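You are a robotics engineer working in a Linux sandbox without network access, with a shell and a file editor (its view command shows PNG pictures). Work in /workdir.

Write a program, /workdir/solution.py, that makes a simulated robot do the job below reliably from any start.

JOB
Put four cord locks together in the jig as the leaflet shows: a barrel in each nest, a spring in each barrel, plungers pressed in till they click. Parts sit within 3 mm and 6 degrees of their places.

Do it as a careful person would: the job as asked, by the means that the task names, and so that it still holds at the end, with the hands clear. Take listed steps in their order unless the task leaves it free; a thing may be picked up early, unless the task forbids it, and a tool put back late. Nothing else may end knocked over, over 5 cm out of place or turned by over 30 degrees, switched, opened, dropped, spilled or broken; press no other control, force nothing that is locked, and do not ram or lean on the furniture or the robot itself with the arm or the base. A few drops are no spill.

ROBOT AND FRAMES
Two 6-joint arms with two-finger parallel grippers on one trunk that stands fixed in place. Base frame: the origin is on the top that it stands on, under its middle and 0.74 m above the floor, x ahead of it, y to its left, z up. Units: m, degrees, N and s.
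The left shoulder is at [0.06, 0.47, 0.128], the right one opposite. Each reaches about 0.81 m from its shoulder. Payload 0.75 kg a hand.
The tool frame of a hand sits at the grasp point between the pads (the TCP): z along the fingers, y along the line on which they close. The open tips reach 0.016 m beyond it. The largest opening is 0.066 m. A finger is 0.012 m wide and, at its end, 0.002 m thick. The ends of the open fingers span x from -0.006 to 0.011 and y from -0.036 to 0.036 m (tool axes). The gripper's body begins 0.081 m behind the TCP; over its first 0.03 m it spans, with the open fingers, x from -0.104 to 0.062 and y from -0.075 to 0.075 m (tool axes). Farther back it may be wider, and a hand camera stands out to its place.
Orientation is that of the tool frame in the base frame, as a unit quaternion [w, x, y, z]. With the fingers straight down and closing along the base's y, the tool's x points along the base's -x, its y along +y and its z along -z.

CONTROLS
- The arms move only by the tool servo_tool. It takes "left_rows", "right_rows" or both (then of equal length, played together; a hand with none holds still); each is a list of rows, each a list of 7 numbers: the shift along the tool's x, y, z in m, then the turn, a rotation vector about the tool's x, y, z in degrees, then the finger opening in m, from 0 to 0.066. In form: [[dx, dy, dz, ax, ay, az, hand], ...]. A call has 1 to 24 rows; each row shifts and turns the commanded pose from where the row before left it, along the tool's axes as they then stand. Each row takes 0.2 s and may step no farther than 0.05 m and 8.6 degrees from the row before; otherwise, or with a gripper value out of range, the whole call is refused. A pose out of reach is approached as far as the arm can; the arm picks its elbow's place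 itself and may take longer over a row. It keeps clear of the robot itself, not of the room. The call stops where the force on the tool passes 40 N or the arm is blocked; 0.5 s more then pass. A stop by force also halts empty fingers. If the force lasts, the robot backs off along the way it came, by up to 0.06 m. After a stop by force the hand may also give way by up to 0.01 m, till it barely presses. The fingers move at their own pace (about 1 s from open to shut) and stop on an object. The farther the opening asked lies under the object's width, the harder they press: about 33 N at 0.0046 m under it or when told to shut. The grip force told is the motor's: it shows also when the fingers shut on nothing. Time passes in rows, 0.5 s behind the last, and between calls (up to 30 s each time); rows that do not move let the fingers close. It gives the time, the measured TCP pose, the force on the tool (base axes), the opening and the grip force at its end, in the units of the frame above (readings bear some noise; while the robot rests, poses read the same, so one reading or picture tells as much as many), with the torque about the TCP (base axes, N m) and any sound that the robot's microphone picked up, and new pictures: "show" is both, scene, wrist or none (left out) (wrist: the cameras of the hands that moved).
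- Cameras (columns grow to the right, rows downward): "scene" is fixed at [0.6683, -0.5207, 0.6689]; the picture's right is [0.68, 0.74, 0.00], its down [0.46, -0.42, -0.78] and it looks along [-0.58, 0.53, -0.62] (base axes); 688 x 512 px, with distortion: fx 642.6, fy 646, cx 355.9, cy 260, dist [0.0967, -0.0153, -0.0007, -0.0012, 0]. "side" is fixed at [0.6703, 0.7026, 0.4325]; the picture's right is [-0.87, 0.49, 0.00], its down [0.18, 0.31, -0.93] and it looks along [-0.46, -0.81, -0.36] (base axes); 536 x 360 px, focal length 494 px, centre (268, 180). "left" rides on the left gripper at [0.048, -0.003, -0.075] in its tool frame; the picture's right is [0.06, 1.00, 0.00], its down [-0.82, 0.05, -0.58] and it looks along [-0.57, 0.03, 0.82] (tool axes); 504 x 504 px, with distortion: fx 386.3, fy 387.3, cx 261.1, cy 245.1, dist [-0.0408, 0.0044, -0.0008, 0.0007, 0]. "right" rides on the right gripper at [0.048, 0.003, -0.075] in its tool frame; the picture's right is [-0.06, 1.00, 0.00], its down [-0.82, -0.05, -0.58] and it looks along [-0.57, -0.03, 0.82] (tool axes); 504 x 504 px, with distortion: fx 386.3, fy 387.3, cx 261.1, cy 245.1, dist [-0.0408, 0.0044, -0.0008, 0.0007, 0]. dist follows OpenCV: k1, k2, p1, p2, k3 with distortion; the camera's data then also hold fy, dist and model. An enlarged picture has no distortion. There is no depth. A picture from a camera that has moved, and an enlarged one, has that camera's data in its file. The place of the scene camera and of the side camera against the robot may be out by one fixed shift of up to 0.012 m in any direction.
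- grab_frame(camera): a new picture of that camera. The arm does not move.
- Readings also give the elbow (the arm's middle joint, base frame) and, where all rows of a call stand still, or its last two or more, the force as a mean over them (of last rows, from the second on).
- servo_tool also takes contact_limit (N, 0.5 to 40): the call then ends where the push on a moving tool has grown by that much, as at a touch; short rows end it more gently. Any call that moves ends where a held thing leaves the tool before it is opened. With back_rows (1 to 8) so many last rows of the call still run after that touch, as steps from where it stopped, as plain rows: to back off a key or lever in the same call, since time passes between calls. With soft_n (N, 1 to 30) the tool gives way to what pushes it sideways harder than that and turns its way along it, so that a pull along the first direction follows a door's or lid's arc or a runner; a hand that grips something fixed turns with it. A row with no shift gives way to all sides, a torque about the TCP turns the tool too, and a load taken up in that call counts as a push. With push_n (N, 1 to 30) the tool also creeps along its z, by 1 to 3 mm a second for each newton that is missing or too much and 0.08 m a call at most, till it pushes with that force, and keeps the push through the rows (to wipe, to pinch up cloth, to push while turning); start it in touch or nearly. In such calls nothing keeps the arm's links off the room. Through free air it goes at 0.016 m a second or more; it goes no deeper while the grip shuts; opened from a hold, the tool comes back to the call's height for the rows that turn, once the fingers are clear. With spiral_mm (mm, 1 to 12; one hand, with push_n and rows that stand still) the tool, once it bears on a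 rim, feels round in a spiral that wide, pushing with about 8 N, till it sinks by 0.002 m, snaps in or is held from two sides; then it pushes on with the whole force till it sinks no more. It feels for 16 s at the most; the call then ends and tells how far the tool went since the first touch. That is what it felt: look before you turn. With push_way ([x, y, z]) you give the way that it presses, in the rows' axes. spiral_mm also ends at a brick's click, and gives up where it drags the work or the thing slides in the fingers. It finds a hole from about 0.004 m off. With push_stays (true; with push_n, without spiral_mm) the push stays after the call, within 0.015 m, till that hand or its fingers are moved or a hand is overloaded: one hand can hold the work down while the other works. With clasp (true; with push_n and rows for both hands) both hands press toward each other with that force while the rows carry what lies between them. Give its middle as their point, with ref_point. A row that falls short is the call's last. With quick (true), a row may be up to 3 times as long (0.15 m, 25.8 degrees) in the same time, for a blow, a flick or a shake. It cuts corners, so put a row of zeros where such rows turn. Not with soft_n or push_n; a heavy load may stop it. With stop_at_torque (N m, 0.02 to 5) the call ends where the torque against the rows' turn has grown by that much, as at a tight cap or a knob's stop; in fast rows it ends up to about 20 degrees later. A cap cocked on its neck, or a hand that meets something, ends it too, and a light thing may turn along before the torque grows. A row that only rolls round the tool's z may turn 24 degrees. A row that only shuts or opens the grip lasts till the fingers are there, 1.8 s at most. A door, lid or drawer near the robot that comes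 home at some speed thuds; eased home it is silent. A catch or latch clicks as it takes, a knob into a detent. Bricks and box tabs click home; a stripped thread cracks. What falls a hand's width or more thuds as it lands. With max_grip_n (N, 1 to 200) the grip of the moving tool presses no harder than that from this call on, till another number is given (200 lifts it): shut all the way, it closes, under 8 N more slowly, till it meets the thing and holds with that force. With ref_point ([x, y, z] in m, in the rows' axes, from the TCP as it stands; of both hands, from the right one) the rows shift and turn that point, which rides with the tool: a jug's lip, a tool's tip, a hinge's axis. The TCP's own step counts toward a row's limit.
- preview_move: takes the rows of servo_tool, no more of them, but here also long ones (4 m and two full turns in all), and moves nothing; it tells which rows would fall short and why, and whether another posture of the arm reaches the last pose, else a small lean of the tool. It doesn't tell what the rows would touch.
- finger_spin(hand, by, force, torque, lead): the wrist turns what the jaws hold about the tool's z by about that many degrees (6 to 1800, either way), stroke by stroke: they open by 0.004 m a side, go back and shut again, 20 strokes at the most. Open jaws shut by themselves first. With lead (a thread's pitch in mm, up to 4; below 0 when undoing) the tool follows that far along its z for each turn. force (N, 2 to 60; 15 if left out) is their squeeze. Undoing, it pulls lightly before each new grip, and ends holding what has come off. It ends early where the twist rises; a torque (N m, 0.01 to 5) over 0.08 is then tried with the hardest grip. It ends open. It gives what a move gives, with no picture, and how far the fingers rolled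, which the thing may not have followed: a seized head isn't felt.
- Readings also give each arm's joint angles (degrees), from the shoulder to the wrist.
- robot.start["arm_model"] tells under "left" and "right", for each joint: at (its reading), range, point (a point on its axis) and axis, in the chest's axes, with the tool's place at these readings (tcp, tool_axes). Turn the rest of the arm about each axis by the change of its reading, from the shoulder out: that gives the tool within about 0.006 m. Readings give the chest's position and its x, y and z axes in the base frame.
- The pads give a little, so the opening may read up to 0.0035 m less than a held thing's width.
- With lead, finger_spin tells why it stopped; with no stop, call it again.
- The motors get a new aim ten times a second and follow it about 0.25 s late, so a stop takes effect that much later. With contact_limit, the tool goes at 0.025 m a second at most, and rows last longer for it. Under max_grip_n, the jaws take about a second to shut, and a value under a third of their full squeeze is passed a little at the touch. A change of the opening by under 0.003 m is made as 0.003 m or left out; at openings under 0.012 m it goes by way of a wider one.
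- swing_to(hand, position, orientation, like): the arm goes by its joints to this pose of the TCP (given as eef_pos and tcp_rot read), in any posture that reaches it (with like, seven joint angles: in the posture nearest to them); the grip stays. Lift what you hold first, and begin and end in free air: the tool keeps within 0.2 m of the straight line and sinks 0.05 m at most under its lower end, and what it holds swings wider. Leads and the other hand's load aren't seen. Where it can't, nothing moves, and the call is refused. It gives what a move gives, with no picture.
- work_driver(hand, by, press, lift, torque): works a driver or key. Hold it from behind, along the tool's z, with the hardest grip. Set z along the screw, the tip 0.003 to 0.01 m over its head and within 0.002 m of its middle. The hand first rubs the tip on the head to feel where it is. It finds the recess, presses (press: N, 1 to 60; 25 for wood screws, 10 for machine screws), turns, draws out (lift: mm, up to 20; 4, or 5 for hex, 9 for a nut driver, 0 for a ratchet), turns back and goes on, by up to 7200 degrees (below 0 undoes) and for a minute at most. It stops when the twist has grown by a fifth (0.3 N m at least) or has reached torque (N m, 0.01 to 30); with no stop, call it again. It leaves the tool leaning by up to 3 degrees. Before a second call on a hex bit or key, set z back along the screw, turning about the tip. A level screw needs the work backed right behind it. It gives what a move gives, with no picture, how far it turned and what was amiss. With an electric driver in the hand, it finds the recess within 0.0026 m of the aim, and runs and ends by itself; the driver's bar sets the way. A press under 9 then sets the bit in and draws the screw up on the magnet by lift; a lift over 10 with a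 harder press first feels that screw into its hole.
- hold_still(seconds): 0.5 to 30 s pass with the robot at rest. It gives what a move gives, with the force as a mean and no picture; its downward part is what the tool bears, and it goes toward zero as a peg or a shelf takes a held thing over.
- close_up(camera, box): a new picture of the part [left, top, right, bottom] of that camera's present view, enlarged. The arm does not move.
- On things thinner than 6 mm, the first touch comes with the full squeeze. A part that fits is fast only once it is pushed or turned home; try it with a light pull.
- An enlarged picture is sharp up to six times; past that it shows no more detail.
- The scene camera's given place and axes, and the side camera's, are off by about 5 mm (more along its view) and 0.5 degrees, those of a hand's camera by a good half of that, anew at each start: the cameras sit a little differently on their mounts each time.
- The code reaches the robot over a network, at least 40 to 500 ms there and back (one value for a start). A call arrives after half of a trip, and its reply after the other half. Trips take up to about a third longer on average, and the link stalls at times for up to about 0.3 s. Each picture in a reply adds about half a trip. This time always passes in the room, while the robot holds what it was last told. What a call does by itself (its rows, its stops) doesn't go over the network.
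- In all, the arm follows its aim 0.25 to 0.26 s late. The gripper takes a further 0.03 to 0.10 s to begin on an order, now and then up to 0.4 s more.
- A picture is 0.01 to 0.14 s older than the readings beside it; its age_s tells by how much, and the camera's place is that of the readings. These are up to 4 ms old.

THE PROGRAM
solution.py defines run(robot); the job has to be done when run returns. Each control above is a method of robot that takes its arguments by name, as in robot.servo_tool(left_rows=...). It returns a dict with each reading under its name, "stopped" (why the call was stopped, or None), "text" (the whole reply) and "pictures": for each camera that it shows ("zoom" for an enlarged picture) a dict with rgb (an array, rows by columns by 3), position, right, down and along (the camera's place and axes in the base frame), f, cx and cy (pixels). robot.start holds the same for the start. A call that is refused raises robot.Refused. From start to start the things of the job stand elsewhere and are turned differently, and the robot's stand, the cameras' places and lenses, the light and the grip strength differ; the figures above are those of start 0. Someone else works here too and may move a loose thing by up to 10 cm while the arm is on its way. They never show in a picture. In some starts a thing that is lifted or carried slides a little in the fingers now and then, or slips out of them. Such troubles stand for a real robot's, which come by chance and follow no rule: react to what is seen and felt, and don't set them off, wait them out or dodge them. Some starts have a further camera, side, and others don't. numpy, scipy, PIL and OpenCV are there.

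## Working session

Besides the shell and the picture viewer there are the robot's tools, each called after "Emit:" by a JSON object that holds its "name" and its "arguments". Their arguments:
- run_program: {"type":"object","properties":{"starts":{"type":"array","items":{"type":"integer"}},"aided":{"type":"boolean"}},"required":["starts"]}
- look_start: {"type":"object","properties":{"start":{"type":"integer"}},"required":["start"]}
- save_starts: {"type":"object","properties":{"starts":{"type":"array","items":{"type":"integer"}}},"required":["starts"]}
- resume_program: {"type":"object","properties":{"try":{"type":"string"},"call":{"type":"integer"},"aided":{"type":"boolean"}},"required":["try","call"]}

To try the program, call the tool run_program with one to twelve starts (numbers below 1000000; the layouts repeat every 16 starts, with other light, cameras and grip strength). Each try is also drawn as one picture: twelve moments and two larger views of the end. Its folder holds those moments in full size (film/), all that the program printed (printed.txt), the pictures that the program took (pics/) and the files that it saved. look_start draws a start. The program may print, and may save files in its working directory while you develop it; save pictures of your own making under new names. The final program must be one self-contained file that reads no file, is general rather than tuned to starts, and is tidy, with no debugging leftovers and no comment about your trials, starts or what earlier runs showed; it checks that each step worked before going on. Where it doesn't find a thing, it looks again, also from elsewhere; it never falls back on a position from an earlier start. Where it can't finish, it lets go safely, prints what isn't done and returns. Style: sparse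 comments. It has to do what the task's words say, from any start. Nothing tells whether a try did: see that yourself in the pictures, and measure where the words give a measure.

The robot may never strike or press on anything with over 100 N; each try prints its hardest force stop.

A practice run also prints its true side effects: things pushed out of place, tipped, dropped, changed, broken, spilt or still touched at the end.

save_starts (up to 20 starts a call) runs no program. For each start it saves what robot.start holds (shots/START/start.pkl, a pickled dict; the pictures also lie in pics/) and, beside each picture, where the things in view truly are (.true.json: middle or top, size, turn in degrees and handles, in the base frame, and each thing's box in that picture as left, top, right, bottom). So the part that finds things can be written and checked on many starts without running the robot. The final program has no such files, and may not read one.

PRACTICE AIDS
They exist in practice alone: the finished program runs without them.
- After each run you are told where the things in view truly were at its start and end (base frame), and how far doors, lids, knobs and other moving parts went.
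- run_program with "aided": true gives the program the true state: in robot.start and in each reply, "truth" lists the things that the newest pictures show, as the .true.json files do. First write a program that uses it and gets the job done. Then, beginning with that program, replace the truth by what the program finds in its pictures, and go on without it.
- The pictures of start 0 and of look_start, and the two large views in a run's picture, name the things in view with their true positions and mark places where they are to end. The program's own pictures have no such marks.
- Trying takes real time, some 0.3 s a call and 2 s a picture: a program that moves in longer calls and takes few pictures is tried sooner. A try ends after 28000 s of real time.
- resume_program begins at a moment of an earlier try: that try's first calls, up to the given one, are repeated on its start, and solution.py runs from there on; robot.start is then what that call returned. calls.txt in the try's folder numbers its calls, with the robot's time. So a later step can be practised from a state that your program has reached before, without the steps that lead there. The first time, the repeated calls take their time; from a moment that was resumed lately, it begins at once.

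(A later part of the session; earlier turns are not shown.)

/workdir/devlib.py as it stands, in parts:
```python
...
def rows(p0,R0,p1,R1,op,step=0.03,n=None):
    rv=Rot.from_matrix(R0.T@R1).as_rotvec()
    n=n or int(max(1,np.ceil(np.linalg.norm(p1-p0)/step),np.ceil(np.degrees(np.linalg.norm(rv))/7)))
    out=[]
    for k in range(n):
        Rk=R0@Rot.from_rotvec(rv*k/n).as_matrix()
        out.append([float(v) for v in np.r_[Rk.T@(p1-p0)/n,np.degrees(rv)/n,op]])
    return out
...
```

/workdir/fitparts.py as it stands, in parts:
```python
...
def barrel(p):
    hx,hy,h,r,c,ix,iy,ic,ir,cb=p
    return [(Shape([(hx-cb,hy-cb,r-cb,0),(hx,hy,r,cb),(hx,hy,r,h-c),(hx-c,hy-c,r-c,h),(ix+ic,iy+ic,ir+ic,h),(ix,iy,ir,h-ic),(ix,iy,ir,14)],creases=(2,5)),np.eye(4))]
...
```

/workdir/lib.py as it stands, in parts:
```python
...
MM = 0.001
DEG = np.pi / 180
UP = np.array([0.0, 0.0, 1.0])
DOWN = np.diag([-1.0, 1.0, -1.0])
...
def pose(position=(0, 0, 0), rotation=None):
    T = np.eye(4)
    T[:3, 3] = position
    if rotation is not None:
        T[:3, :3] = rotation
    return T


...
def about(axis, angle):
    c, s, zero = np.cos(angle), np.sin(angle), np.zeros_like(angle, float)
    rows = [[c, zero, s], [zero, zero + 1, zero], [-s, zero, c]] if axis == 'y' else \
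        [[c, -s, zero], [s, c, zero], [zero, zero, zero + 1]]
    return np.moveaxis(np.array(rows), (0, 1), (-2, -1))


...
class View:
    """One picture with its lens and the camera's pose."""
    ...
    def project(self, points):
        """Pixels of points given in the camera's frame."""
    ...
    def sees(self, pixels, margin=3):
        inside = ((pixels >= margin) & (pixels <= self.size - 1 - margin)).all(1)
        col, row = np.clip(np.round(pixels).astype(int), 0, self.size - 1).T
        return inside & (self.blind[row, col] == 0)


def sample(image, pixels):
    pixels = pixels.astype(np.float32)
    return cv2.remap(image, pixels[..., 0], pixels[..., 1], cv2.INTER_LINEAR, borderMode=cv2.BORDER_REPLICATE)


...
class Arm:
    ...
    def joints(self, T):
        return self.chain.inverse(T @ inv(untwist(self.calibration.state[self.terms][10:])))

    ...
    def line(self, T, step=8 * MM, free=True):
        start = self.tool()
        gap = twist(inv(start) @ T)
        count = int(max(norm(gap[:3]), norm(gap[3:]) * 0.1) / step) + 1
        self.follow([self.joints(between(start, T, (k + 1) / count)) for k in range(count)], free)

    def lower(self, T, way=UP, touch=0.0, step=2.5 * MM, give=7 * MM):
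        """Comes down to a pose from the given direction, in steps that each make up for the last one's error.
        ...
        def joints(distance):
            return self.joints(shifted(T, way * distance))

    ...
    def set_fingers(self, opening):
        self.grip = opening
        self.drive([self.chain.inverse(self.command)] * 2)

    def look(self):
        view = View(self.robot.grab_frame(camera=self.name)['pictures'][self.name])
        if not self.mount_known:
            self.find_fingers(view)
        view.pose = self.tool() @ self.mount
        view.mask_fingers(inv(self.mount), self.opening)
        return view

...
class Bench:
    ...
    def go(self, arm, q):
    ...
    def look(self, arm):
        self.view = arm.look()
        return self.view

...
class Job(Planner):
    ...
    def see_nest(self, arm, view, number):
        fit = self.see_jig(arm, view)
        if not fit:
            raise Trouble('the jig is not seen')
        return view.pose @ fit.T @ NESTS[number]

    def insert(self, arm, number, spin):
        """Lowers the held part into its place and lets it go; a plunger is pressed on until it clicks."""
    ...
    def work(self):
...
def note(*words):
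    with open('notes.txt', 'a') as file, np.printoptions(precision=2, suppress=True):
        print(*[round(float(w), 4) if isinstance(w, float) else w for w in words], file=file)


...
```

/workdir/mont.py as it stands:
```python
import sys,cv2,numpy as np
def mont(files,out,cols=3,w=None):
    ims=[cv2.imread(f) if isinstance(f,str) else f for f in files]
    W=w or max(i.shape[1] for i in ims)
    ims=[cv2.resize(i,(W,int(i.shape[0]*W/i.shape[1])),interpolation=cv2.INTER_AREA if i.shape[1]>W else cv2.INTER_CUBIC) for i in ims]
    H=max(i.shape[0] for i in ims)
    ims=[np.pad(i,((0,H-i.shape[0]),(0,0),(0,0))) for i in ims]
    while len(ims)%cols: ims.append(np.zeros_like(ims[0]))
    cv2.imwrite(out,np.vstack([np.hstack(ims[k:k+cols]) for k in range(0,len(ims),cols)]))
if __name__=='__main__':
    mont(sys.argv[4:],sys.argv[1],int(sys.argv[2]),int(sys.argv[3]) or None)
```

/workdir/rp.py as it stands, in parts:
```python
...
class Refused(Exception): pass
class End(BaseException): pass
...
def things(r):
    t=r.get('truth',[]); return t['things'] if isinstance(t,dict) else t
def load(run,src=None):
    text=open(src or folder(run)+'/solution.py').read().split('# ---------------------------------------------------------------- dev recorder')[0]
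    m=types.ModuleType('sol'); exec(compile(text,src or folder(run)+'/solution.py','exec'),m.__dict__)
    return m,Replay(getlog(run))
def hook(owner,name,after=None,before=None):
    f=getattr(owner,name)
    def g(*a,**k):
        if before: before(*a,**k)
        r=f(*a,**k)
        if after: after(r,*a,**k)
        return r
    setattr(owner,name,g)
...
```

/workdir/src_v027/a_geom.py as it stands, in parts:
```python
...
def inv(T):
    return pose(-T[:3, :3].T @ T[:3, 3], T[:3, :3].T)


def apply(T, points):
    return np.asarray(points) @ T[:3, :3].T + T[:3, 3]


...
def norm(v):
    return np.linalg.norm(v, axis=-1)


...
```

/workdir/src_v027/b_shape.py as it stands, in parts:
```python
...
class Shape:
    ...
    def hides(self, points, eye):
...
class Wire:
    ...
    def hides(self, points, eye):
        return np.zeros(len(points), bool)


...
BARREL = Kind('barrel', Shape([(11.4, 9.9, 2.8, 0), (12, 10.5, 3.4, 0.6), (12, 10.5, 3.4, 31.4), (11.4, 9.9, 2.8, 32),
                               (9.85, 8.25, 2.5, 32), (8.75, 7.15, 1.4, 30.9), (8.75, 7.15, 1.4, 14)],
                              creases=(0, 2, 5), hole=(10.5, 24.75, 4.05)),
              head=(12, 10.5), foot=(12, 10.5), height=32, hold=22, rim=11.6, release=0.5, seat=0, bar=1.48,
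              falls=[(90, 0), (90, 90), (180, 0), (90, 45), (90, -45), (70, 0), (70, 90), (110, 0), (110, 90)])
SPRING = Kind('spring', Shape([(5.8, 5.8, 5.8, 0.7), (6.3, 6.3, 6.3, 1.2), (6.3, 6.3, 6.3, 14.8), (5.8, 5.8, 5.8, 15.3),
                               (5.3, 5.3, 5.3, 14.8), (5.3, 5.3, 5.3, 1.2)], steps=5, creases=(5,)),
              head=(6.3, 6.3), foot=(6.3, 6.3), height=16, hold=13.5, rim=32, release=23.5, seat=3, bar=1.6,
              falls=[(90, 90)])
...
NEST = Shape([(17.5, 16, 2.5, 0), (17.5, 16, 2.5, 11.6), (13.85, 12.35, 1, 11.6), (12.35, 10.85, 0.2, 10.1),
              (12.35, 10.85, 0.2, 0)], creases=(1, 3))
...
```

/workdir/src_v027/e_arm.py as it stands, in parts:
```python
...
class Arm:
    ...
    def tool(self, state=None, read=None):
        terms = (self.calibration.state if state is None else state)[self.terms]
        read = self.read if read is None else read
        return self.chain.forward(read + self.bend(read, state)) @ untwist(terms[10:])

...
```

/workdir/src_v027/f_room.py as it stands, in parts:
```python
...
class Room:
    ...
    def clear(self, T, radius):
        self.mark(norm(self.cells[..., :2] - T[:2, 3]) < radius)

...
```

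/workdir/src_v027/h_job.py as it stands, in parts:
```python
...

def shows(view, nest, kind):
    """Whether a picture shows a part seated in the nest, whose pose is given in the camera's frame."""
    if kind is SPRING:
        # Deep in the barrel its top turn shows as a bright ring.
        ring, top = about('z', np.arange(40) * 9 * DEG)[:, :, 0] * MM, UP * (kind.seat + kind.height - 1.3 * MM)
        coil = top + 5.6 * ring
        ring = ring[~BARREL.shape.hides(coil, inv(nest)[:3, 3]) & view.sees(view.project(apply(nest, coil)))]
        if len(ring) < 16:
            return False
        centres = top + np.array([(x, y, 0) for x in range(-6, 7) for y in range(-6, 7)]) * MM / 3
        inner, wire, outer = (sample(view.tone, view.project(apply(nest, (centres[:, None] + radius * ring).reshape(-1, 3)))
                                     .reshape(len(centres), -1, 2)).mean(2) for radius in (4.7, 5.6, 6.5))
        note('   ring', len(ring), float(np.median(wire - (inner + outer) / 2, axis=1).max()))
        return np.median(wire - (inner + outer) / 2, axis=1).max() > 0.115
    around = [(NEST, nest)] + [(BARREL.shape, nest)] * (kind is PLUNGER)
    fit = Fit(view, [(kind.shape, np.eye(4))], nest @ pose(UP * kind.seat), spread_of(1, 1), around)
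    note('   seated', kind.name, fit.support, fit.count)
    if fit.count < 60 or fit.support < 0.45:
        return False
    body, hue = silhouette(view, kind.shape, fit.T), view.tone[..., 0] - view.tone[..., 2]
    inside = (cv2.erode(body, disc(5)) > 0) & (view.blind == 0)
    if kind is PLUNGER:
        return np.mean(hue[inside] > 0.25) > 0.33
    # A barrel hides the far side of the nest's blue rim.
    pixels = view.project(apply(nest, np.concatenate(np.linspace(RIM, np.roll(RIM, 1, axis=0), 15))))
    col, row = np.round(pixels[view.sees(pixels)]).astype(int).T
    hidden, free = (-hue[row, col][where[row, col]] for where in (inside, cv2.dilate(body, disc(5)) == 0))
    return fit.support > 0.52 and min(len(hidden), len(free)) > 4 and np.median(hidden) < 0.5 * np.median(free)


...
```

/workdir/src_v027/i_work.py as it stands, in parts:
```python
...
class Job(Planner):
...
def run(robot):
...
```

View /workdir/tmp/o.png

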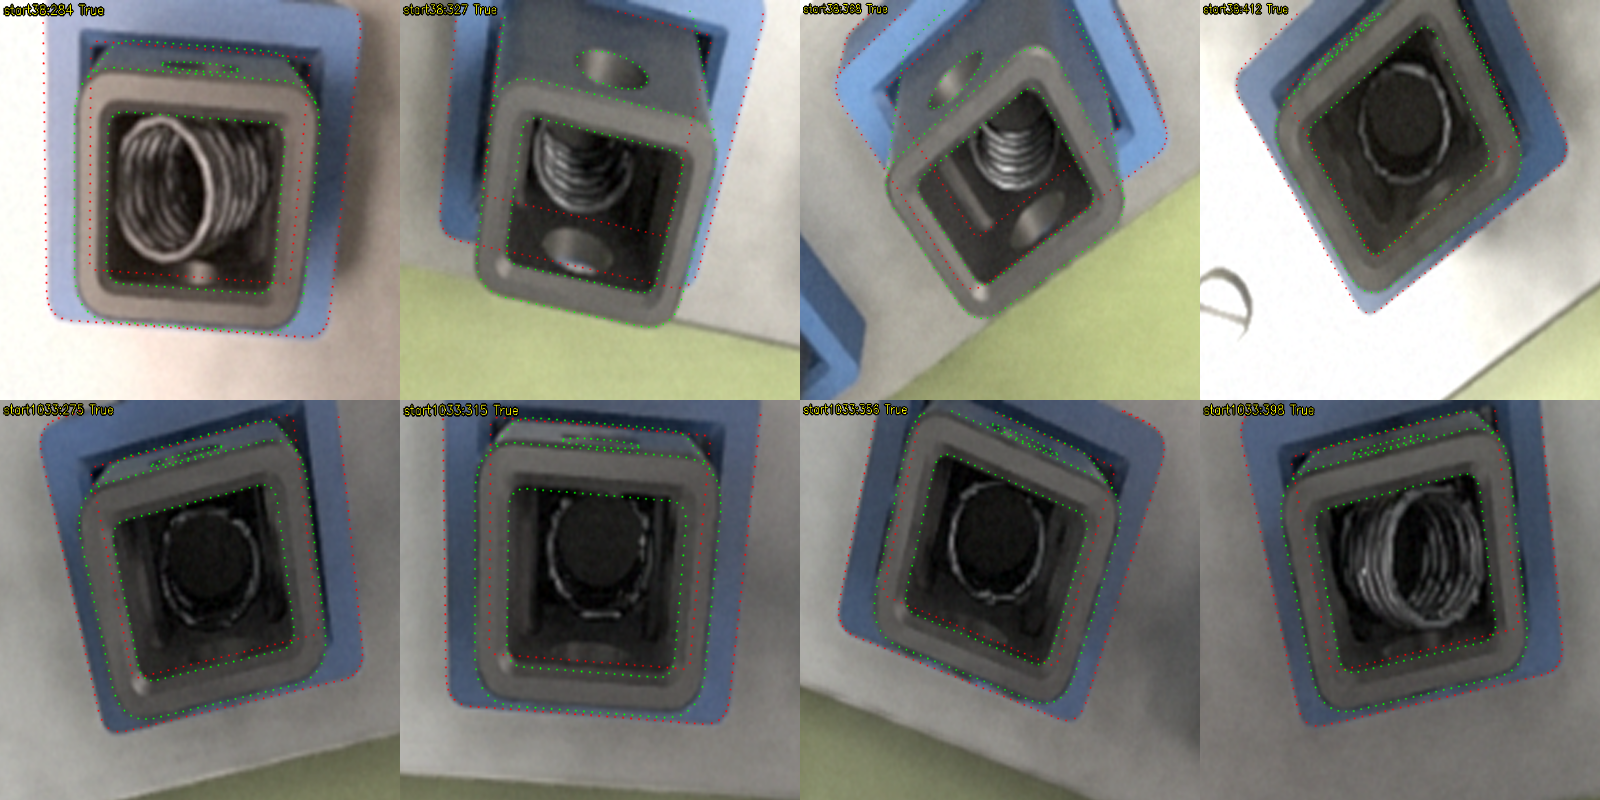

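```bash
cd /workdir; cat > tmp/rel.py <<'E'
from rp import *
import sys,os
from multiprocessing import Pool
def one(run):
    m,robot=load(run); m.note=lambda *a:None
    out=[]; st={}
    def nest(r,s,arm,view,number): st['nest']=r; st['tr']=[]; st['num']=number
    hook(m.Job,'see_nest',after=nest)
    def drv(r,arm,aims):
        if 'nest' in st and st.get('kind') is m.SPRING and len(st['tr'])<40:
            hold=st['hold']=arm.hold if arm.load else st['hold']
            tr=[t for t in things(robot.last) if 'spring' in t['name'] and m.norm(np.array(t['centre'][:2])-st['nest'][:2,3])<0.02]
            st['tr'].append((robot.n,sys._getframe(2).f_code.co_name,m.apply(m.inv(st['nest'])@arm.tool()@hold,np.zeros(3))*1000,tr[0] if tr else None,arm.read.copy(),np.array(aims[-1])))
    hook(m.Arm,'drive',after=drv)
    f=m.Job.insert
    def ins(s,arm,number,spin):
        st.clear(); st['kind']=arm.load
        try: f(s,arm,number,spin)
        finally:
            if st.get('kind') is m.SPRING and 'tr' in st: out.append(dict(run=run,arm=arm.name,num=number,tr=st['tr'],nest=st['nest'],hold=st.get('hold')))
            st.clear()
        if all(m.SPRING in k for k in s.filled): raise End('springs done')
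    m.Job.insert=ins
    try: m.run(robot)
    except BaseException as e: pass
    return out
if __name__=='__main__':
    runs=[os.path.basename(d) for p in sys.argv[1:] for d in sorted(glob.glob(f'runs/{p}_start*')) if os.path.exists(d+'/log.pkl')]
    R=sum(Pool(2,maxtasksperchild=1).map(one,runs,1),[]); pickle.dump(R,open('tmp/rel.pkl','wb')); print(len(R))
E
time OMP_NUM_THREADS=1 OPENBLAS_NUM_THREADS=1 ./py tmp/rel.py 027 018 2>&1 | tail -2
```

```text
84
real	6m33.649s
user	12m46.059s
sys	0m7.259s
```

```bash
cd /workdir && cat > tmp/rel2.py <<'E'
from rp import *
R=pickle.load(open(sys.argv[1] if len(sys.argv)>1 else 'tmp/rel.pkl','rb')); rows=[]
for r in R:
    tr=r['tr']; names=[t[1] for t in tr]
    if 'relax' not in names: continue
    k=names.index('relax'); sx=np.sign(r['nest'][1,0]); side=1 if r['arm']=='left' else -1
    ny=[-0.074,-0.018,0.038,0.094][r['num']] if r['nest'][1,3]<[-0.059,-0.003,0.053,0.109][r['num']] else [-0.044,0.012,0.068,0.124][r['num']]
    f=lambda i:(tr[i][2][0]*sx*side)
    t=lambda i:((tr[i][3]['centre'][1]-ny)*1000*side if tr[i][3] else np.nan)
    rows.append([side,r['num'],f(k-3),f(k-2),f(k-1),f(k),f(k+1),t(k-2),t(k-1),t(k),tr[k][2][2],tr[k][2][1]*sx, (tr[k+1][3] or {}).get('tilt',0),(tr[k][3] or {}).get('tilt',0)])
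A=np.array(rows); print('side num | est toward shoulder: k-3 k-2 last relax open | true k-2 last relax | z, across, tilt after, tilt before')
print('mean',np.nanmean(A,0)); print('sd  ',np.nanstd(A,0))
print(A[np.argsort(-np.nan_to_num(np.abs(A[:,9])))][:22])
print('true-est at relax',np.nanmean(A[:,9]-A[:,5]),np.nanstd(A[:,9]-A[:,5]),'relax shift',np.mean(A[:,5]-A[:,4]),np.std(A[:,5]-A[:,4]))
for s in(1,-1):
  for n in range(4):
    B=A[(A[:,0]==s)&(A[:,1]==n)]
    if len(B): print(s,n,len(B),np.nanmean(B,0)[2:11])
E
./py tmp/rel2.py
```

```text
side num | est toward shoulder: k-3 k-2 last relax open | true k-2 last relax | z, across, tilt after, tilt before
mean [-0.03  1.5   0.05  0.18  0.58  0.62  0.53  0.3   0.7   0.71 24.35 -0.03  0.7   1.43]
sd   [1.   1.12 0.6  0.7  0.72 0.87 0.9  0.89 0.87 0.95 1.38 0.66 4.37 1.67]
[[-1.    2.    1.26  1.77 -2.1  -2.71 -2.91  2.   -2.   -3.   24.89  0.65  0.    3.  ]
 [ 1.    3.    0.32  1.37  1.68  2.58  2.58  1.    2.    3.   24.84 -0.1  28.    3.  ]
 [ 1.    3.   -1.37 -0.76  1.44  1.69  1.43 -1.    2.    2.   27.81 -0.08  0.    1.  ]
 [ 1.    3.   -0.08 -0.07  0.21  1.44  1.19  1.    1.    2.   26.33 -0.55  0.    1.  ]
 [-1.    3.   -1.13  0.26  0.54  0.75  0.63  1.    1.    2.   25.73  1.08  0.    1.  ]
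 [ 1.    2.    0.48  1.09  1.95  2.05  2.    1.    2.    2.   22.96 -0.59  0.    1.  ]
 [ 1.    3.   -0.43  1.52  1.6   1.78  1.2   2.    2.    2.   24.18  0.99  0.    1.  ]
 [ 1.    3.   -0.26  0.7   1.39  2.08  2.08  1.    1.    2.   25.83  0.21 28.    1.  ]
 [-1.    2.    1.1   0.83  1.48  0.57  0.67  2.    3.    2.   22.28 -0.16  0.    0.  ]
 [-1.    2.   -0.32 -0.09  1.72  1.72  1.52 -0.    2.    2.   22.21 -0.54  0.    1.  ]
 [-1.    3.   -1.13 -0.61  1.51  1.44  1.97 -0.    2.    2.   23.29  0.14  0.    4.  ]
 [-1.    3.    0.66  0.92 -0.25 -1.85 -1.96  1.   -1.   -2.   26.09  1.39  0.    1.  ]
 [ 1.    1.   -0.27 -1.25  1.19  1.95  2.04 -2.    1.    2.   22.89  0.99  0.    0.  ]
 [ 1.    1.    0.16  0.89  1.15  1.15  1.25  2.    2.    2.   23.85 -0.23  0.    0.  ]
 [ 1.    0.    0.55  0.03  1.53  1.56  1.26  1.    2.    2.   25.88  0.11  0.    4.  ]
 [-1.    2.   -0.23  0.23  0.93  0.68  0.58  1.    1.    1.   22.4   0.08  0.    0.  ]
 [ 1.    0.    0.59  0.53  0.77  1.79  0.26  0.    0.    1.   22.56  0.47  0.    2.  ]
 [-1.    1.    0.64  0.31  0.94  0.94  0.69 -0.    1.    1.   24.14 -0.24  0.    0.  ]
 [-1.    2.   -0.04  0.39  0.74  1.14  1.35  1.    1.    1.   24.64 -0.58  0.    1.  ]
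 [ 1.    3.   -0.3   0.77  0.68  1.03  1.13  0.    0.    1.   24.08  0.51  0.    1.  ]
 [-1.    2.    0.34  0.04  0.4   0.5   0.52 -0.    1.    1.   22.52 -0.32  0.    0.  ]
 [ 1.    2.    0.32 -0.54  0.19  0.74  0.4  -1.    0.    1.   27.73  0.26  0.    3.  ]]
true-est at relax 0.0877149876656774 0.46436832439553666 relax shift 0.0481435819884312 0.4943643568886001
1 0 9 [ 0.36 -0.26  0.64  0.57  0.28 -0.22  0.78  0.67 24.16]
1 1 9 [ 0.28  0.17  0.4   0.43  0.41  0.33  0.44  0.56 23.96]
1 2 9 [-0.31  0.16  0.65  0.86  0.59  0.11  0.67  1.   24.83]
1 3 12 [-0.11  0.47  0.92  1.26  1.2   0.5   1.    1.42 25.4 ]
-1 0 11 [ 0.13  0.21  0.39  0.51  0.45  0.18  0.36  0.27 23.82]
-1 1 11 [ 0.16  0.27  0.38  0.33  0.26  0.27  0.45  0.27 23.77]
-1 2 11 [ 0.09  0.44  0.63  0.49  0.42  0.64  0.91  0.64 23.43]
-1 3 8 [-0.27 -0.2   0.57  0.45  0.46  0.5   1.    0.88 25.63]
```

```bash
cd /workdir && cat > tmp/rel3.py <<'E'
from rp import *
R=pickle.load(open('tmp/rel.pkl','rb')); rows=[]
for r in R:
    tr=r['tr']; sx=np.sign(r['nest'][1,0]); side=1 if r['arm']=='left' else -1
    if tr and tr[0][1]=='follow': rows.append([tr[0][2][0]*sx*side,tr[0][2][1]*sx,tr[0][2][2]-43])
A=np.array(rows); print(len(A),A.mean(0),A.std(0),np.percentile(np.abs(A),[50,80,95],axis=0))
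for r in R[:60:9]:
    print(r['run'],r['arm'],r['num'])
    tr=r['tr']; names=[t[1] for t in tr]; k=names.index('relax')
    for i in range(k-3,k+2): print('  ',tr[i][1][:6].ljust(6),tr[i][2],'dq',np.degrees(tr[i][4]-tr[i-1][4]),'lead',np.degrees(tr[i][5]-tr[i][4]))
E
./py tmp/rel3.py
```

```text
84 [ 0.    0.14 -0.25] [0.85 0.84 1.12] [[0.64 0.6  0.69]
 [1.07 1.13 1.39]
 [1.76 1.56 2.56]]
027_start1000 left 0
   lower  [ 0.55  0.36 34.67] dq [ 0.    0.24  0.01 -0.02 -0.33 -0.39] lead [ 0.33 -0.32  0.22 -0.37 -0.58  0.15]
   lower  [ 0.03  0.08 30.17] dq [ 0.15 -0.05  0.99 -0.28 -1.45  0.08] lead [ 0.28 -0.21 -0.37 -0.25  0.08  0.28]
   lower  [ 1.53  0.19 24.7 ] dq [ 0.04  0.63 -0.05 -0.08  0.18  0.04] lead [ 0.2  -0.48 -0.32 -0.03 -0.14  0.34]
   relax  [ 1.56  0.11 25.88] dq [-0.    0.02 -0.27  0.03  0.37 -0.12] lead [-0.08 -1.34 -0.09 -0.01 -0.39  0.13]
   set_fi [ 1.26 -0.35 26.35] dq [ 0.    0.02 -0.12  0.11  0.06 -0.02] lead [-0.07 -1.36  0.03 -0.12 -0.46  0.15]
027_start1018 right 2
   lower  [ 0.23 -0.38 28.28] dq [ 0.06  0.45 -0.01 -0.11 -0.   -0.26] lead [ 0.06 -0.36 -0.21  0.1   0.07 -0.1 ]
   lower  [-0.23 -0.03 26.3 ] dq [-0.01  0.12  0.18  0.09 -0.16  0.  ] lead [ 0.05 -0.48  0.3   0.12 -0.57 -0.08]
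   lower  [-0.93  0.09 22.8 ] dq [ 0.05 -0.07  0.81 -0.11 -0.88  0.  ] lead [-0.01 -0.44  0.04  0.25 -0.39 -0.06]
   relax  [-0.68  0.08 22.4 ] dq [-0.01 -0.02  0.11  0.02 -0.2  -0.  ] lead [-0.06 -1.44 -0.72  0.04  0.25  0.07]
   set_fi [-0.58  0.08 22.5 ] dq [ 0.    0.02 -0.05  0.    0.03 -0.  ] lead [-0.06 -1.46 -0.66  0.03  0.21  0.07]
027_start1023 right 0
   lower  [-0.34 -0.3  29.11] dq [ 0.06  0.44 -0.04 -0.09 -0.12  0.26] lead [-0.02 -0.19  0.11 -0.01 -0.2  -0.44]
   lower  [ 0.09 -0.55 26.8 ] dq [-0.03  0.27  0.08  0.04 -0.34 -0.83] lead [-0.02 -0.27  0.27  0.02 -0.37 -0.19]
   lower  [-0.2  -0.72 25.1 ] dq [-0.04  0.11  0.19  0.03 -0.28 -0.13] lead [ 0.02 -0.25  0.35  0.04 -0.52  0.02]
   relax  [-0.05 -1.06 24.89] dq [-0.   -0.04  0.09 -0.05 -0.19 -0.01] lead [ 0.01 -1.07 -0.48  0.17  0.14 -0.06]
   set_fi [-0.05 -1.06 24.99] dq [ 0.   -0.01 -0.01 -0.    0.02  0.01] lead [ 0.01 -1.07 -0.46  0.17  0.12 -0.06]
027_start1033 left 0
   lower  [ 0.59 -0.05 28.31] dq [ 0.02  0.04  0.55 -0.1  -0.56 -0.13] lead [-0.22 -0.35  0.19  0.23 -0.29 -0.27]
   lower  [ 0.53  0.4  25.46] dq [-0.17  0.31  0.04  0.3  -0.15 -0.28] lead [-0.13 -0.48  0.34  0.15 -0.52 -0.04]
   lower  [ 0.77  0.53 22.63] dq [ 0.    0.    0.55 -0.01 -0.68  0.2 ] lead [-0.05 -0.48  0.14  0.1  -0.4  -0.06]
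   relax  [ 1.79  0.47 22.56] dq [ 0.04 -0.    0.01 -0.08  0.23  0.08] lead [ 0.01 -1.39 -0.32  0.19 -0.28  0.02]
   set_fi [ 0.26  0.65 22.6 ] dq [-0.04 -0.08  0.14  0.03 -0.53 -0.07] lead [ 0.05 -1.32 -0.45  0.16  0.24  0.1 ]
027_start1052 left 1
   lower  [ 0.44 -0.54 28.64] dq [-0.04  0.03  0.09  0.02 -0.38 -0.  ] lead [-0.09 -0.32  0.12 -0.14 -0.51  0.03]
   lower  [-0.07 -0.76 26.95] dq [-0.    0.02  0.29  0.01 -0.57 -0.04] lead [-0.14 -0.09 -0.07 -0.16 -0.05 -0.03]
   lower  [ 0.65  0.14 24.15] dq [-0.1   0.38 -0.05  0.02  0.13 -0.09] lead [-0.09 -0.18 -0.01 -0.23 -0.17  0.03]
   relax  [ 0.65  0.34 24.15] dq [-0.02 -0.01  0.01 -0.   -0.01 -0.02] lead [ 0.03 -1.46 -0.35 -0.04 -0.03  0.14]
   set_fi [ 0.53  0.28 24.37] dq [-0.05 -0.02 -0.02  0.11 -0.   -0.09] lead [ 0.08 -1.43 -0.34 -0.15 -0.02  0.23]
018_start12 left 2
   lower  [ 0.08  0.93 29.17] dq [-0.02  0.4  -0.01 -0.22 -0.2   0.  ] lead [ 0.01 -0.15 -0.07 -0.27 -0.24  0.53]
   lower  [-0.86  0.22 27.28] dq [ 0.03  0.01  0.36  0.04 -0.84  0.46] lead [ 0.06 -0.08 -0.03 -0.29 -0.15  0.33]
   lower  [-0.65  0.44 25.29] dq [-0.02  0.13  0.22 -0.03 -0.34  0.16] lead [ 0.12  0.01 -0.06 -0.28  0.01  0.06]
   relax  [-0.2   0.42 25.3 ] dq [-0.    0.   -0.01  0.05  0.12  0.08] lead [-0.04 -1.3  -0.37 -0.04 -0.15 -0.08]
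   set_fi [-1.63 -0.18 25.4 ] dq [ 0.02  0.07 -0.15  0.03 -0.18  0.01] lead [-0.05 -1.37 -0.22 -0.07  0.03 -0.09]
018_start19 right 0
   lower  [-0.62  0.41 29.62] dq [ 0.01  0.06  0.86 -0.05 -0.8  -0.02] lead [ 0.   -0.21 -0.12  0.12 -0.22  0.08]
   lower  [ 0.09  0.45 28.09] dq [-0.    0.1   0.18  0.01 -0.51  0.02] lead [-0.01  0.02 -0.25  0.08 -0.1   0.26]
   lower  [-0.42  0.57 24.3 ] dq [-0.02  0.56 -0.02  0.06 -0.06  0.32] lead [ 0.01 -0.21 -0.19 -0.01 -0.1   0.1 ]
   relax  [-0.42  0.57 24.2 ] dq [ 0.    0.01  0.01 -0.   -0.02  0.  ] lead [ 0.04 -1.01 -0.21  0.08 -0.13  0.01]
   set_fi [-0.42  0.67 24.2 ] dq [ 0.01 -0.    0.   -0.   -0.    0.01] lead [ 0.02 -1.01 -0.22  0.08 -0.12 -0.01]
```

```bash
cd /workdir && python3 - <<'E'
p='src/h_job.py'; s=open(p).read()
old=s[s.index('def shows'):s.index("    around = [(NEST, nest)] +")]
new='''def coil(view, nest, place):
    """How clearly a picture shows the top turn of a spring at a place in a nest, as a bright ring."""
    ring, top = about('z', np.arange(40) * 9 * DEG)[:, :, 0] * MM, UP * (SPRING.height - 1.3 * MM)
    points = apply(place, top + 5.6 * ring)
    ring = ring[~BARREL.shape.hides(points, inv(nest)[:3, 3]) & view.sees(view.project(apply(nest, points)))]
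    if len(ring) < 16:
        return 0
    centres = top + np.array([(x, y, 0) for x in range(-6, 7) for y in range(-6, 7)]) * MM / 3
    inner, wire, outer = (sample(view.tone, view.project(apply(nest @ place, (centres[:, None] + radius * ring).reshape(-1, 3)))
                                 .reshape(len(centres), -1, 2)).mean(2) for radius in (4.7, 5.6, 6.5))
    return np.median(wire - (inner + outer) / 2, axis=1).max()


def shows(view, nest, kind):
    """Whether a picture shows a part seated in the nest, whose pose is given in the camera's frame."""
    if kind is SPRING:
        note('   ring', coil(view, nest, pose(UP * kind.seat)), [coil(view, nest, place) for place in WEDGED])
        return coil(view, nest, pose(UP * kind.seat)) > max(0.115, *(coil(view, nest, place) for place in WEDGED))
'''
s=s.replace(old,new); open(p,'w').write(s)
p='src/b_shape.py'; s=open(p).read()
s+='''# A spring that has caught on the ledge beside its pocket leans across the barrel.
WEDGED = [pose(UP * 24 * MM, about('y', lean * DEG)) @ pose(-SPRING.middle) for lean in (28, -28)]
'''
open(p,'w').write(s)
E
./build.sh; cat > tmp/ringviews.py <<'E'
from rp import *
import os
from multiprocessing import Pool
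def one(run):
    m,robot=load(run); m.note=lambda *a:None; out=[]
    def aft(r,view,nest,kind):
        if kind is m.SPRING:
            c=(view.pose@nest)[:3,3]
            tr=[t for t in things(robot.last) if 'spring' in t['name'] and m.norm(np.array(t['centre'][:2])-c[:2])<0.02]
            out.append(dict(run=run,n=robot.n,pic=list(robot.log[robot.n][2]['pictures'].values())[0],blind=np.packbits(view.blind),nest=nest,tr=tr,old=r))
    hook(m,'shows',after=aft)
    def stop(s,kind,number):
        if kind is m.PLUNGER: raise End('done')
    hook(m.Job,'fill',before=stop)
    try: m.run(robot)
    except BaseException as e: pass
    return out
if __name__=='__main__':
    runs=[os.path.basename(d) for p in sys.argv[1:] for d in sorted(glob.glob(f'runs/{p}_start*')) if os.path.exists(d+'/log.pkl')]
    R=sum(Pool(2,maxtasksperchild=1).map(one,runs,1),[]); pickle.dump(R,open('tmp/ringviews.pkl','wb')); print(len(R))
E
time OMP_NUM_THREADS=1 OPENBLAS_NUM_THREADS=1 ./py tmp/ringviews.py 027 023 2>&1 | tail -1
cat > tmp/ringev.py <<'E'
from rp import *
import lib as m
R=pickle.load(open('tmp/ringviews.pkl','rb')); A=[]
for d in R:
    v=m.View(dict(d['pic'],rgb=cv2.imdecode(d['pic']['rgb'],1))); v.blind=np.unpackbits(d['blind']).reshape(504,504)
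    A.append([m.coil(v,d['nest'],m.pose(m.UP*m.SPRING.seat)),max(m.coil(v,d['nest'],p) for p in m.WEDGED),d['tr'][0]['tilt'] if d['tr'] else -1,d['old'],d['n']])
A=np.array(A,float); o=np.argsort(A[:,0]-A[:,1])
for k in o[:14]: print(R[k]['run'],A[k])
print(np.percentile(A[:,0],[0,5,10,50,100]),np.percentile(A[:,1],[0,50,90,95,100]))
E
./py tmp/ringev.py
```

```text
1760 lib.py
76
027_start38 [  0.14   0.75  28.     1.   284.  ]
027_start1033 [  0.14   0.46  28.     1.   398.  ]
023_start35 [  0.17   0.13  -1.     1.   295.  ]
027_start1018 [  0.29   0.21   0.     1.   281.  ]
027_start1000 [  0.48   0.32   0.     1.   372.  ]
023_start39 [  0.29   0.09  -1.     1.   337.  ]
023_start37 [  0.35   0.15  -1.     1.   324.  ]
023_start40 [  0.5   0.3  -1.    1.  352. ]
023_start44 [  0.75   0.54  -1.     1.   473.  ]
027_start38 [  0.34   0.12   0.     1.   368.  ]
027_start1030 [  0.34   0.12   0.     1.   289.  ]
023_start39 [  0.33   0.11  -1.     1.   375.  ]
027_start1023 [  0.38   0.13   0.     1.   371.  ]
027_start1033 [  0.32   0.07   0.     1.   275.  ]
[0.14 0.29 0.33 0.51 0.8 ] [0.03 0.09 0.22 0.3  0.75]
real	5m41.500s
user	10m50.914s
sys	0m6.250s
```

```bash
cd /workdir; sed -n '280,286p' runs/027_start38/calls.txt | cut -c1-120; cat build.sh rec.py; cat > exp_base.py <<'E'


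import pickle
class Switch(BaseException): pass
class Past:
    def __init__(s, real, run, upto):
        s.log = pickle.load(open('/workdir/runs/%s/log.pkl' % run, 'rb')); s.n = 0; s.upto = upto; s.Refused = real.Refused
        s.start = s.unpack(s.log[0][2])
    @staticmethod
    def unpack(r):
        r = dict(r); r['pictures'] = {k: {a: (cv2.imdecode(b, 1) if a == 'rgb' else b) for a, b in p.items()} for k, p in r.get('pictures', {}).items()}; return r
    def __getattr__(s, name):
        def call(**k):
            s.n += 1
            if s.n > s.upto: raise Switch()
            n, kk, r = s.log[s.n]
            assert n == name
            if isinstance(r, str): raise s.Refused(r)
            return s.unpack(r)
        return call

def resumed(robot, run, upto):
    job = Job(Past(robot, run, upto))
    try: job.work()
    except Switch: pass
    job.robot = robot
    for arm in job.arms: arm.robot = robot
    return job

def tell(arm, nest, word):
    t = arm.reply.get('truth', []); t = t['things'] if isinstance(t, dict) else t
    near = [(x['name'][-6:], x['centre'], x['tilt'], x['foot_top_z']) for x in t if norm(np.array(x['centre'][:2]) - nest[:2, 3]) < 0.03]
    print(word, 'tip', (apply(inv(nest) @ arm.tool(), (3.6 * MM, 0, 15.5 * MM)) / MM).round(1), 'open', arm.opening, arm.force, near)
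E
cat > exp1.py <<'E'

def run(robot):
    job = resumed(robot, '027_start38', 284)
    arm, number = job.arms[0], 3
    view = job.look(arm); nest = job.see_nest(arm, view, number)
    side = -1
    tip = pose((3.6 * MM, 0, 15.5 * MM))
    def at(x, z, heading=90):
        return nest @ pose((x * MM, 0, z * MM), about('z', heading * DEG) @ DOWN) @ inv(tip)
    heading = min((90, 270), key=lambda h: np.abs(arm.joints(at(0, 50, h)) - arm.q).max())
    print(heading, nest[:3, 0])
    arm.set_fingers(0)
    job.go(arm, arm.joints(at(-2, 55, heading)))
    nest = job.see_nest(arm, job.look(arm), number)
    arm.line(at(-4.5, 45, heading)); tell(arm, nest, 'over')
    print(arm.lower(at(-4.5, 33, heading), touch=3 * MM, give=2 * MM)); tell(arm, nest, 'down')
    for x in np.arange(-3, 14, 1.5):
        arm.line(at(x, 33, heading), free=False); tell(arm, nest, 'drag %.1f' % x)
    arm.line(at(12, 50, heading), free=False); tell(arm, nest, 'up')
    job.look(arm); tell(arm, nest, 'up')
E
cat src_v027/[a-z]_*.py exp_base.py exp1.py > solution.py; ./py - <<'E'
import sys; sys.path.insert(0,'/workdir')
from rp import *
import lib as m
for d in pickle.load(open('tmp/ringviews.pkl','rb')):
    if d['tr'] and d['tr'][0]['tilt']>20:
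        v=m.View(dict(d['pic'],rgb=cv2.imdecode(d['pic']['rgb'],1))); print(d['run'],[m.coil(v,d['nest'],p) for p in m.WEDGED],[m.apply(p,m.UP*0.016) for p in m.WEDGED])
E
```

```text
280 383.7 s preview_move
281 385.7 s servo_tool
282 385.9 s preview_move
283 388.3 s servo_tool
284 388.4 s grab_frame
285 390.4 s preview_move
286 395.8 s servo_tool
#!/bin/bash
# ./build.sh        -> dev solution.py (with recorder and dev.py extras) and lib.py ; ./build.sh final -> clean solution.py
cat src/[a-z]_*.py > lib.py
if [ "$1" = final ]; then cp lib.py solution.py; else cat lib.py $1 rec.py > solution.py; fi
python3 -m py_compile solution.py && wc -l lib.py


# ---------------------------------------------------------------- dev recorder (not in the final file)
import pickle, traceback
_run = run
class _Rec:
    def __init__(s, robot):
        s._r = robot; s.Refused = robot.Refused; s.start = robot.start; s.log = [('start', {}, s._strip(robot.start))]
    def _strip(s, r):
        r = dict(r); r['pictures'] = {k: {a: (cv2.imencode('.png', np.asarray(b))[1] if a == 'rgb' else b) for a, b in p.items()} for k, p in r.get('pictures', {}).items()}
        return r
    def __getattr__(s, name):
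        def call(**k):
            try: r = getattr(s._r, name)(**k)
            except s.Refused as e:
                s.log.append((name, k, str(e))); raise
            s.log.append((name, k, s._strip(r))); return r
        return call
def run(robot):
    r = _Rec(robot)
    try: _run(r)
    except Exception: print(traceback.format_exc()[-1500:])
    finally: pickle.dump(r.log, open('log.pkl', 'wb'))
027_start1033 [np.float32(0.060798526), np.float32(0.45701778)] [array([0.  , 0.  , 0.03]), array([-0.  ,  0.  ,  0.03])]
027_start38 [np.float32(0.12213254), np.float32(0.7547641)] [array([0.  , 0.  , 0.03]), array([-0.  ,  0.  ,  0.03])]
```

Emit:
{"name": "resume_program", "arguments": {"try": "027_start38", "call": 284, "aided": true}}

```text
start 38: the program ran to its end; ended at 447 s after 40 calls; force stops 0; side effects: none; picture: runs/028_start38/film.png
truly, at the start (base frame, m): cord lock barrel middle [0.259, -0.132, 0.016], turned 118.0 degrees; steel spring middle [0.1, -0.271, 0.008], turned 127.0 degrees; cord lock barrel middle [0.307, -0.151, 0.016], turned 134.0 degrees; steel spring middle [0.205, -0.062, 0.008], turned 82.0 degrees; cord lock barrel middle [0.246, -0.226, 0.016], turned 96.0 degrees; steel spring middle [-0.032, -0.167, 0.008], turned 106.0 degrees; cord lock barrel middle [0.134, -0.201, 0.016], turned 93.0 degrees; steel spring middle [0.066, -0.239, 0.008], turned 55.0 degrees; cord lock plunger middle [0.248, 0.205, 0.014], turned 118.0 degrees; cord lock plunger middle [0.036, 0.233, 0.014], turned 82.0 degrees; cord lock plunger middle [0.162, 0.203, 0.014], turned 68.0 degrees; cord lock plunger middle [0.168, 0.295, 0.014], turned 123.0 degrees
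truly, at the end (base frame, m): cord lock barrel middle [0.126, 0.094, 0.026], turned 90.0 degrees; steel spring middle [0.1, -0.271, 0.008], turned 127.0 degrees; cord lock barrel middle [0.126, -0.074, 0.026], turned -90.0 degrees; steel spring middle [0.127, 0.094, 0.021], turned 157.0 degrees; cord lock barrel middle [0.126, 0.038, 0.026], turned 90.0 degrees; steel spring middle [-0.032, -0.167, 0.008], turned 106.0 degrees; cord lock barrel middle [0.126, -0.018, 0.026], turned 91.0 degrees; steel spring middle [0.066, -0.239, 0.008], turned 55.0 degrees; cord lock plunger middle [0.248, 0.205, 0.014], turned 118.0 degrees; cord lock plunger middle [0.036, 0.233, 0.014], turned 82.0 degrees; cord lock plunger middle [0.162, 0.203, 0.014], turned 68.0 degrees; cord lock plunger middle [0.168, 0.295, 0.014], turned 123.0 degrees; leaflet middle [-0.207, -0.007, 0.133], turned 94.0 degrees
0.023, 0.044])]
0.00013027791262403
down tip [-4.  -0.1 33.1] open 0.0 [ 0.  -3.4  4.9] [('barrel', [0.126, 0.094, 0.026], 0, [0.01, 0.042]), ('spring', [0.125, 0.094, 0.034], 28, [0.023, 0.044])]
drag -3.0 tip [-4.4 -0.3 32.9] open 0.0 [-0.1 -9.   1.8] [('barrel', [0.126, 0.094, 0.026], 0, [0.01, 0.042]), ('spring', [0.125, 0.094, 0.034], 28, [0.023, 0.044])]
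drag -1.5 tip [-3.   0.1 31.2] open 0.0 [  2.  -11.2   1.7] [('barrel', [0.126, 0.094, 0.026], 0, [0.01, 0.042]), ('spring', [0.125, 0.094, 0.033], 29, [0.023, 0.044])]
drag 0.0 tip [-1.9 -0.6 31.4] open 0.0 [  2.1 -10.9  -1. ] [('barrel', [0.126, 0.095, 0.026], 0, [0.01, 0.042]), ('spring', [0.125, 0.095, 0.033], 31, [0.023, 0.044])]
drag 1.5 tip [ 0.5 -0.1 32.7] open 0.0 [-0.7  2.4 -0.8] [('barrel', [0.126, 0.094, 0.026], 0, [0.01, 0.042]), ('spring', [0.125, 0.094, 0.034], 25, [0.024, 0.044])]
drag 3.0 tip [ 2.2 -0.5 32.7] open 0.0 [-0.2 -3.4 -2.3] [('barrel', [0.126, 0.094, 0.026], 0, [0.01, 0.042]), ('spring', [0.126, 0.094, 0.034], 22, [0.024, 0.044])]
drag 4.5 tip [ 3.6  0.4 32.1] open 0.0 [  1.5 -11.2   1.3] [('barrel', [0.126, 0.094, 0.026], 0, [0.01, 0.042]), ('spring', [0.127, 0.094, 0.021], 0, [0.013, 0.029])]
drag 6.0 tip [ 5.5 -0.8 32.4] open 0.0 [-0.7 -0.3 -2.3] [('barrel', [0.126, 0.094, 0.026], 0, [0.01, 0.042]), ('spring', [0.127, 0.094, 0.021], 0, [0.013, 0.029])]
drag 7.5 tip [ 7.4 -0.4 32.9] open 0.0 [ 0.6 -5.9  0.5] [('barrel', [0.126, 0.094, 0.026], 0, [0.01, 0.042]), ('spring', [0.127, 0.094, 0.021], 0, [0.013, 0.029])]
drag 9.0 tip [ 7.8 -0.1 32.3] open 0.0 [ 1.8 -7.2  0. ] [('barrel', [0.126, 0.094, 0.026], 0, [0.01, 0.042]), ('spring', [0.127, 0.094, 0.021], 0, [0.013, 0.029])]
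drag 10.5 tip [ 9.6 -0.6 32. ] open 0.0 [ 1.3 -9.   0.7] [('barrel', [0.126, 0.094, 0.026], 0, [0.01, 0.042]), ('spring', [0.127, 0.094, 0.021], 0, [0.013, 0.029])]
drag 12.0 tip [11.   0.9 31.7] open 0.0 [ 0.6 -7.   0.3] [('barrel', [0.126, 0.094, 0.026], 0, [0.01, 0.042]), ('spring', [0.127, 0.094, 0.021], 0, [0.013, 0.029])]
drag 13.5 tip [13.7 -0.9 32. ] open 0.0 [ 0.1  2.5 -3.8] [('barrel', [0.126, 0.094, 0.026], 0, [0.01, 0.042]), ('spring', [0.127, 0.094, 0.021], 0, [0.013, 0.029])]
up tip [14.1  0.9 46.9] open 0.0 [-1.   6.9 -4.8] [('barrel', [0.126, 0.094, 0.026], 0, [0.01, 0.042]), ('spring', [0.127, 0.094, 0.021], 0, [0.013, 0.029])]
up tip [14.1  0.9 46.9] open 0.0 [-1.   6.9 -4.8] [('barrel', [0.126, 0.094, 0.026], 0, [0.01, 0.042]), ('spring', [0.127, 0.094, 0.021], 0, [0.013, 0.029])]
```

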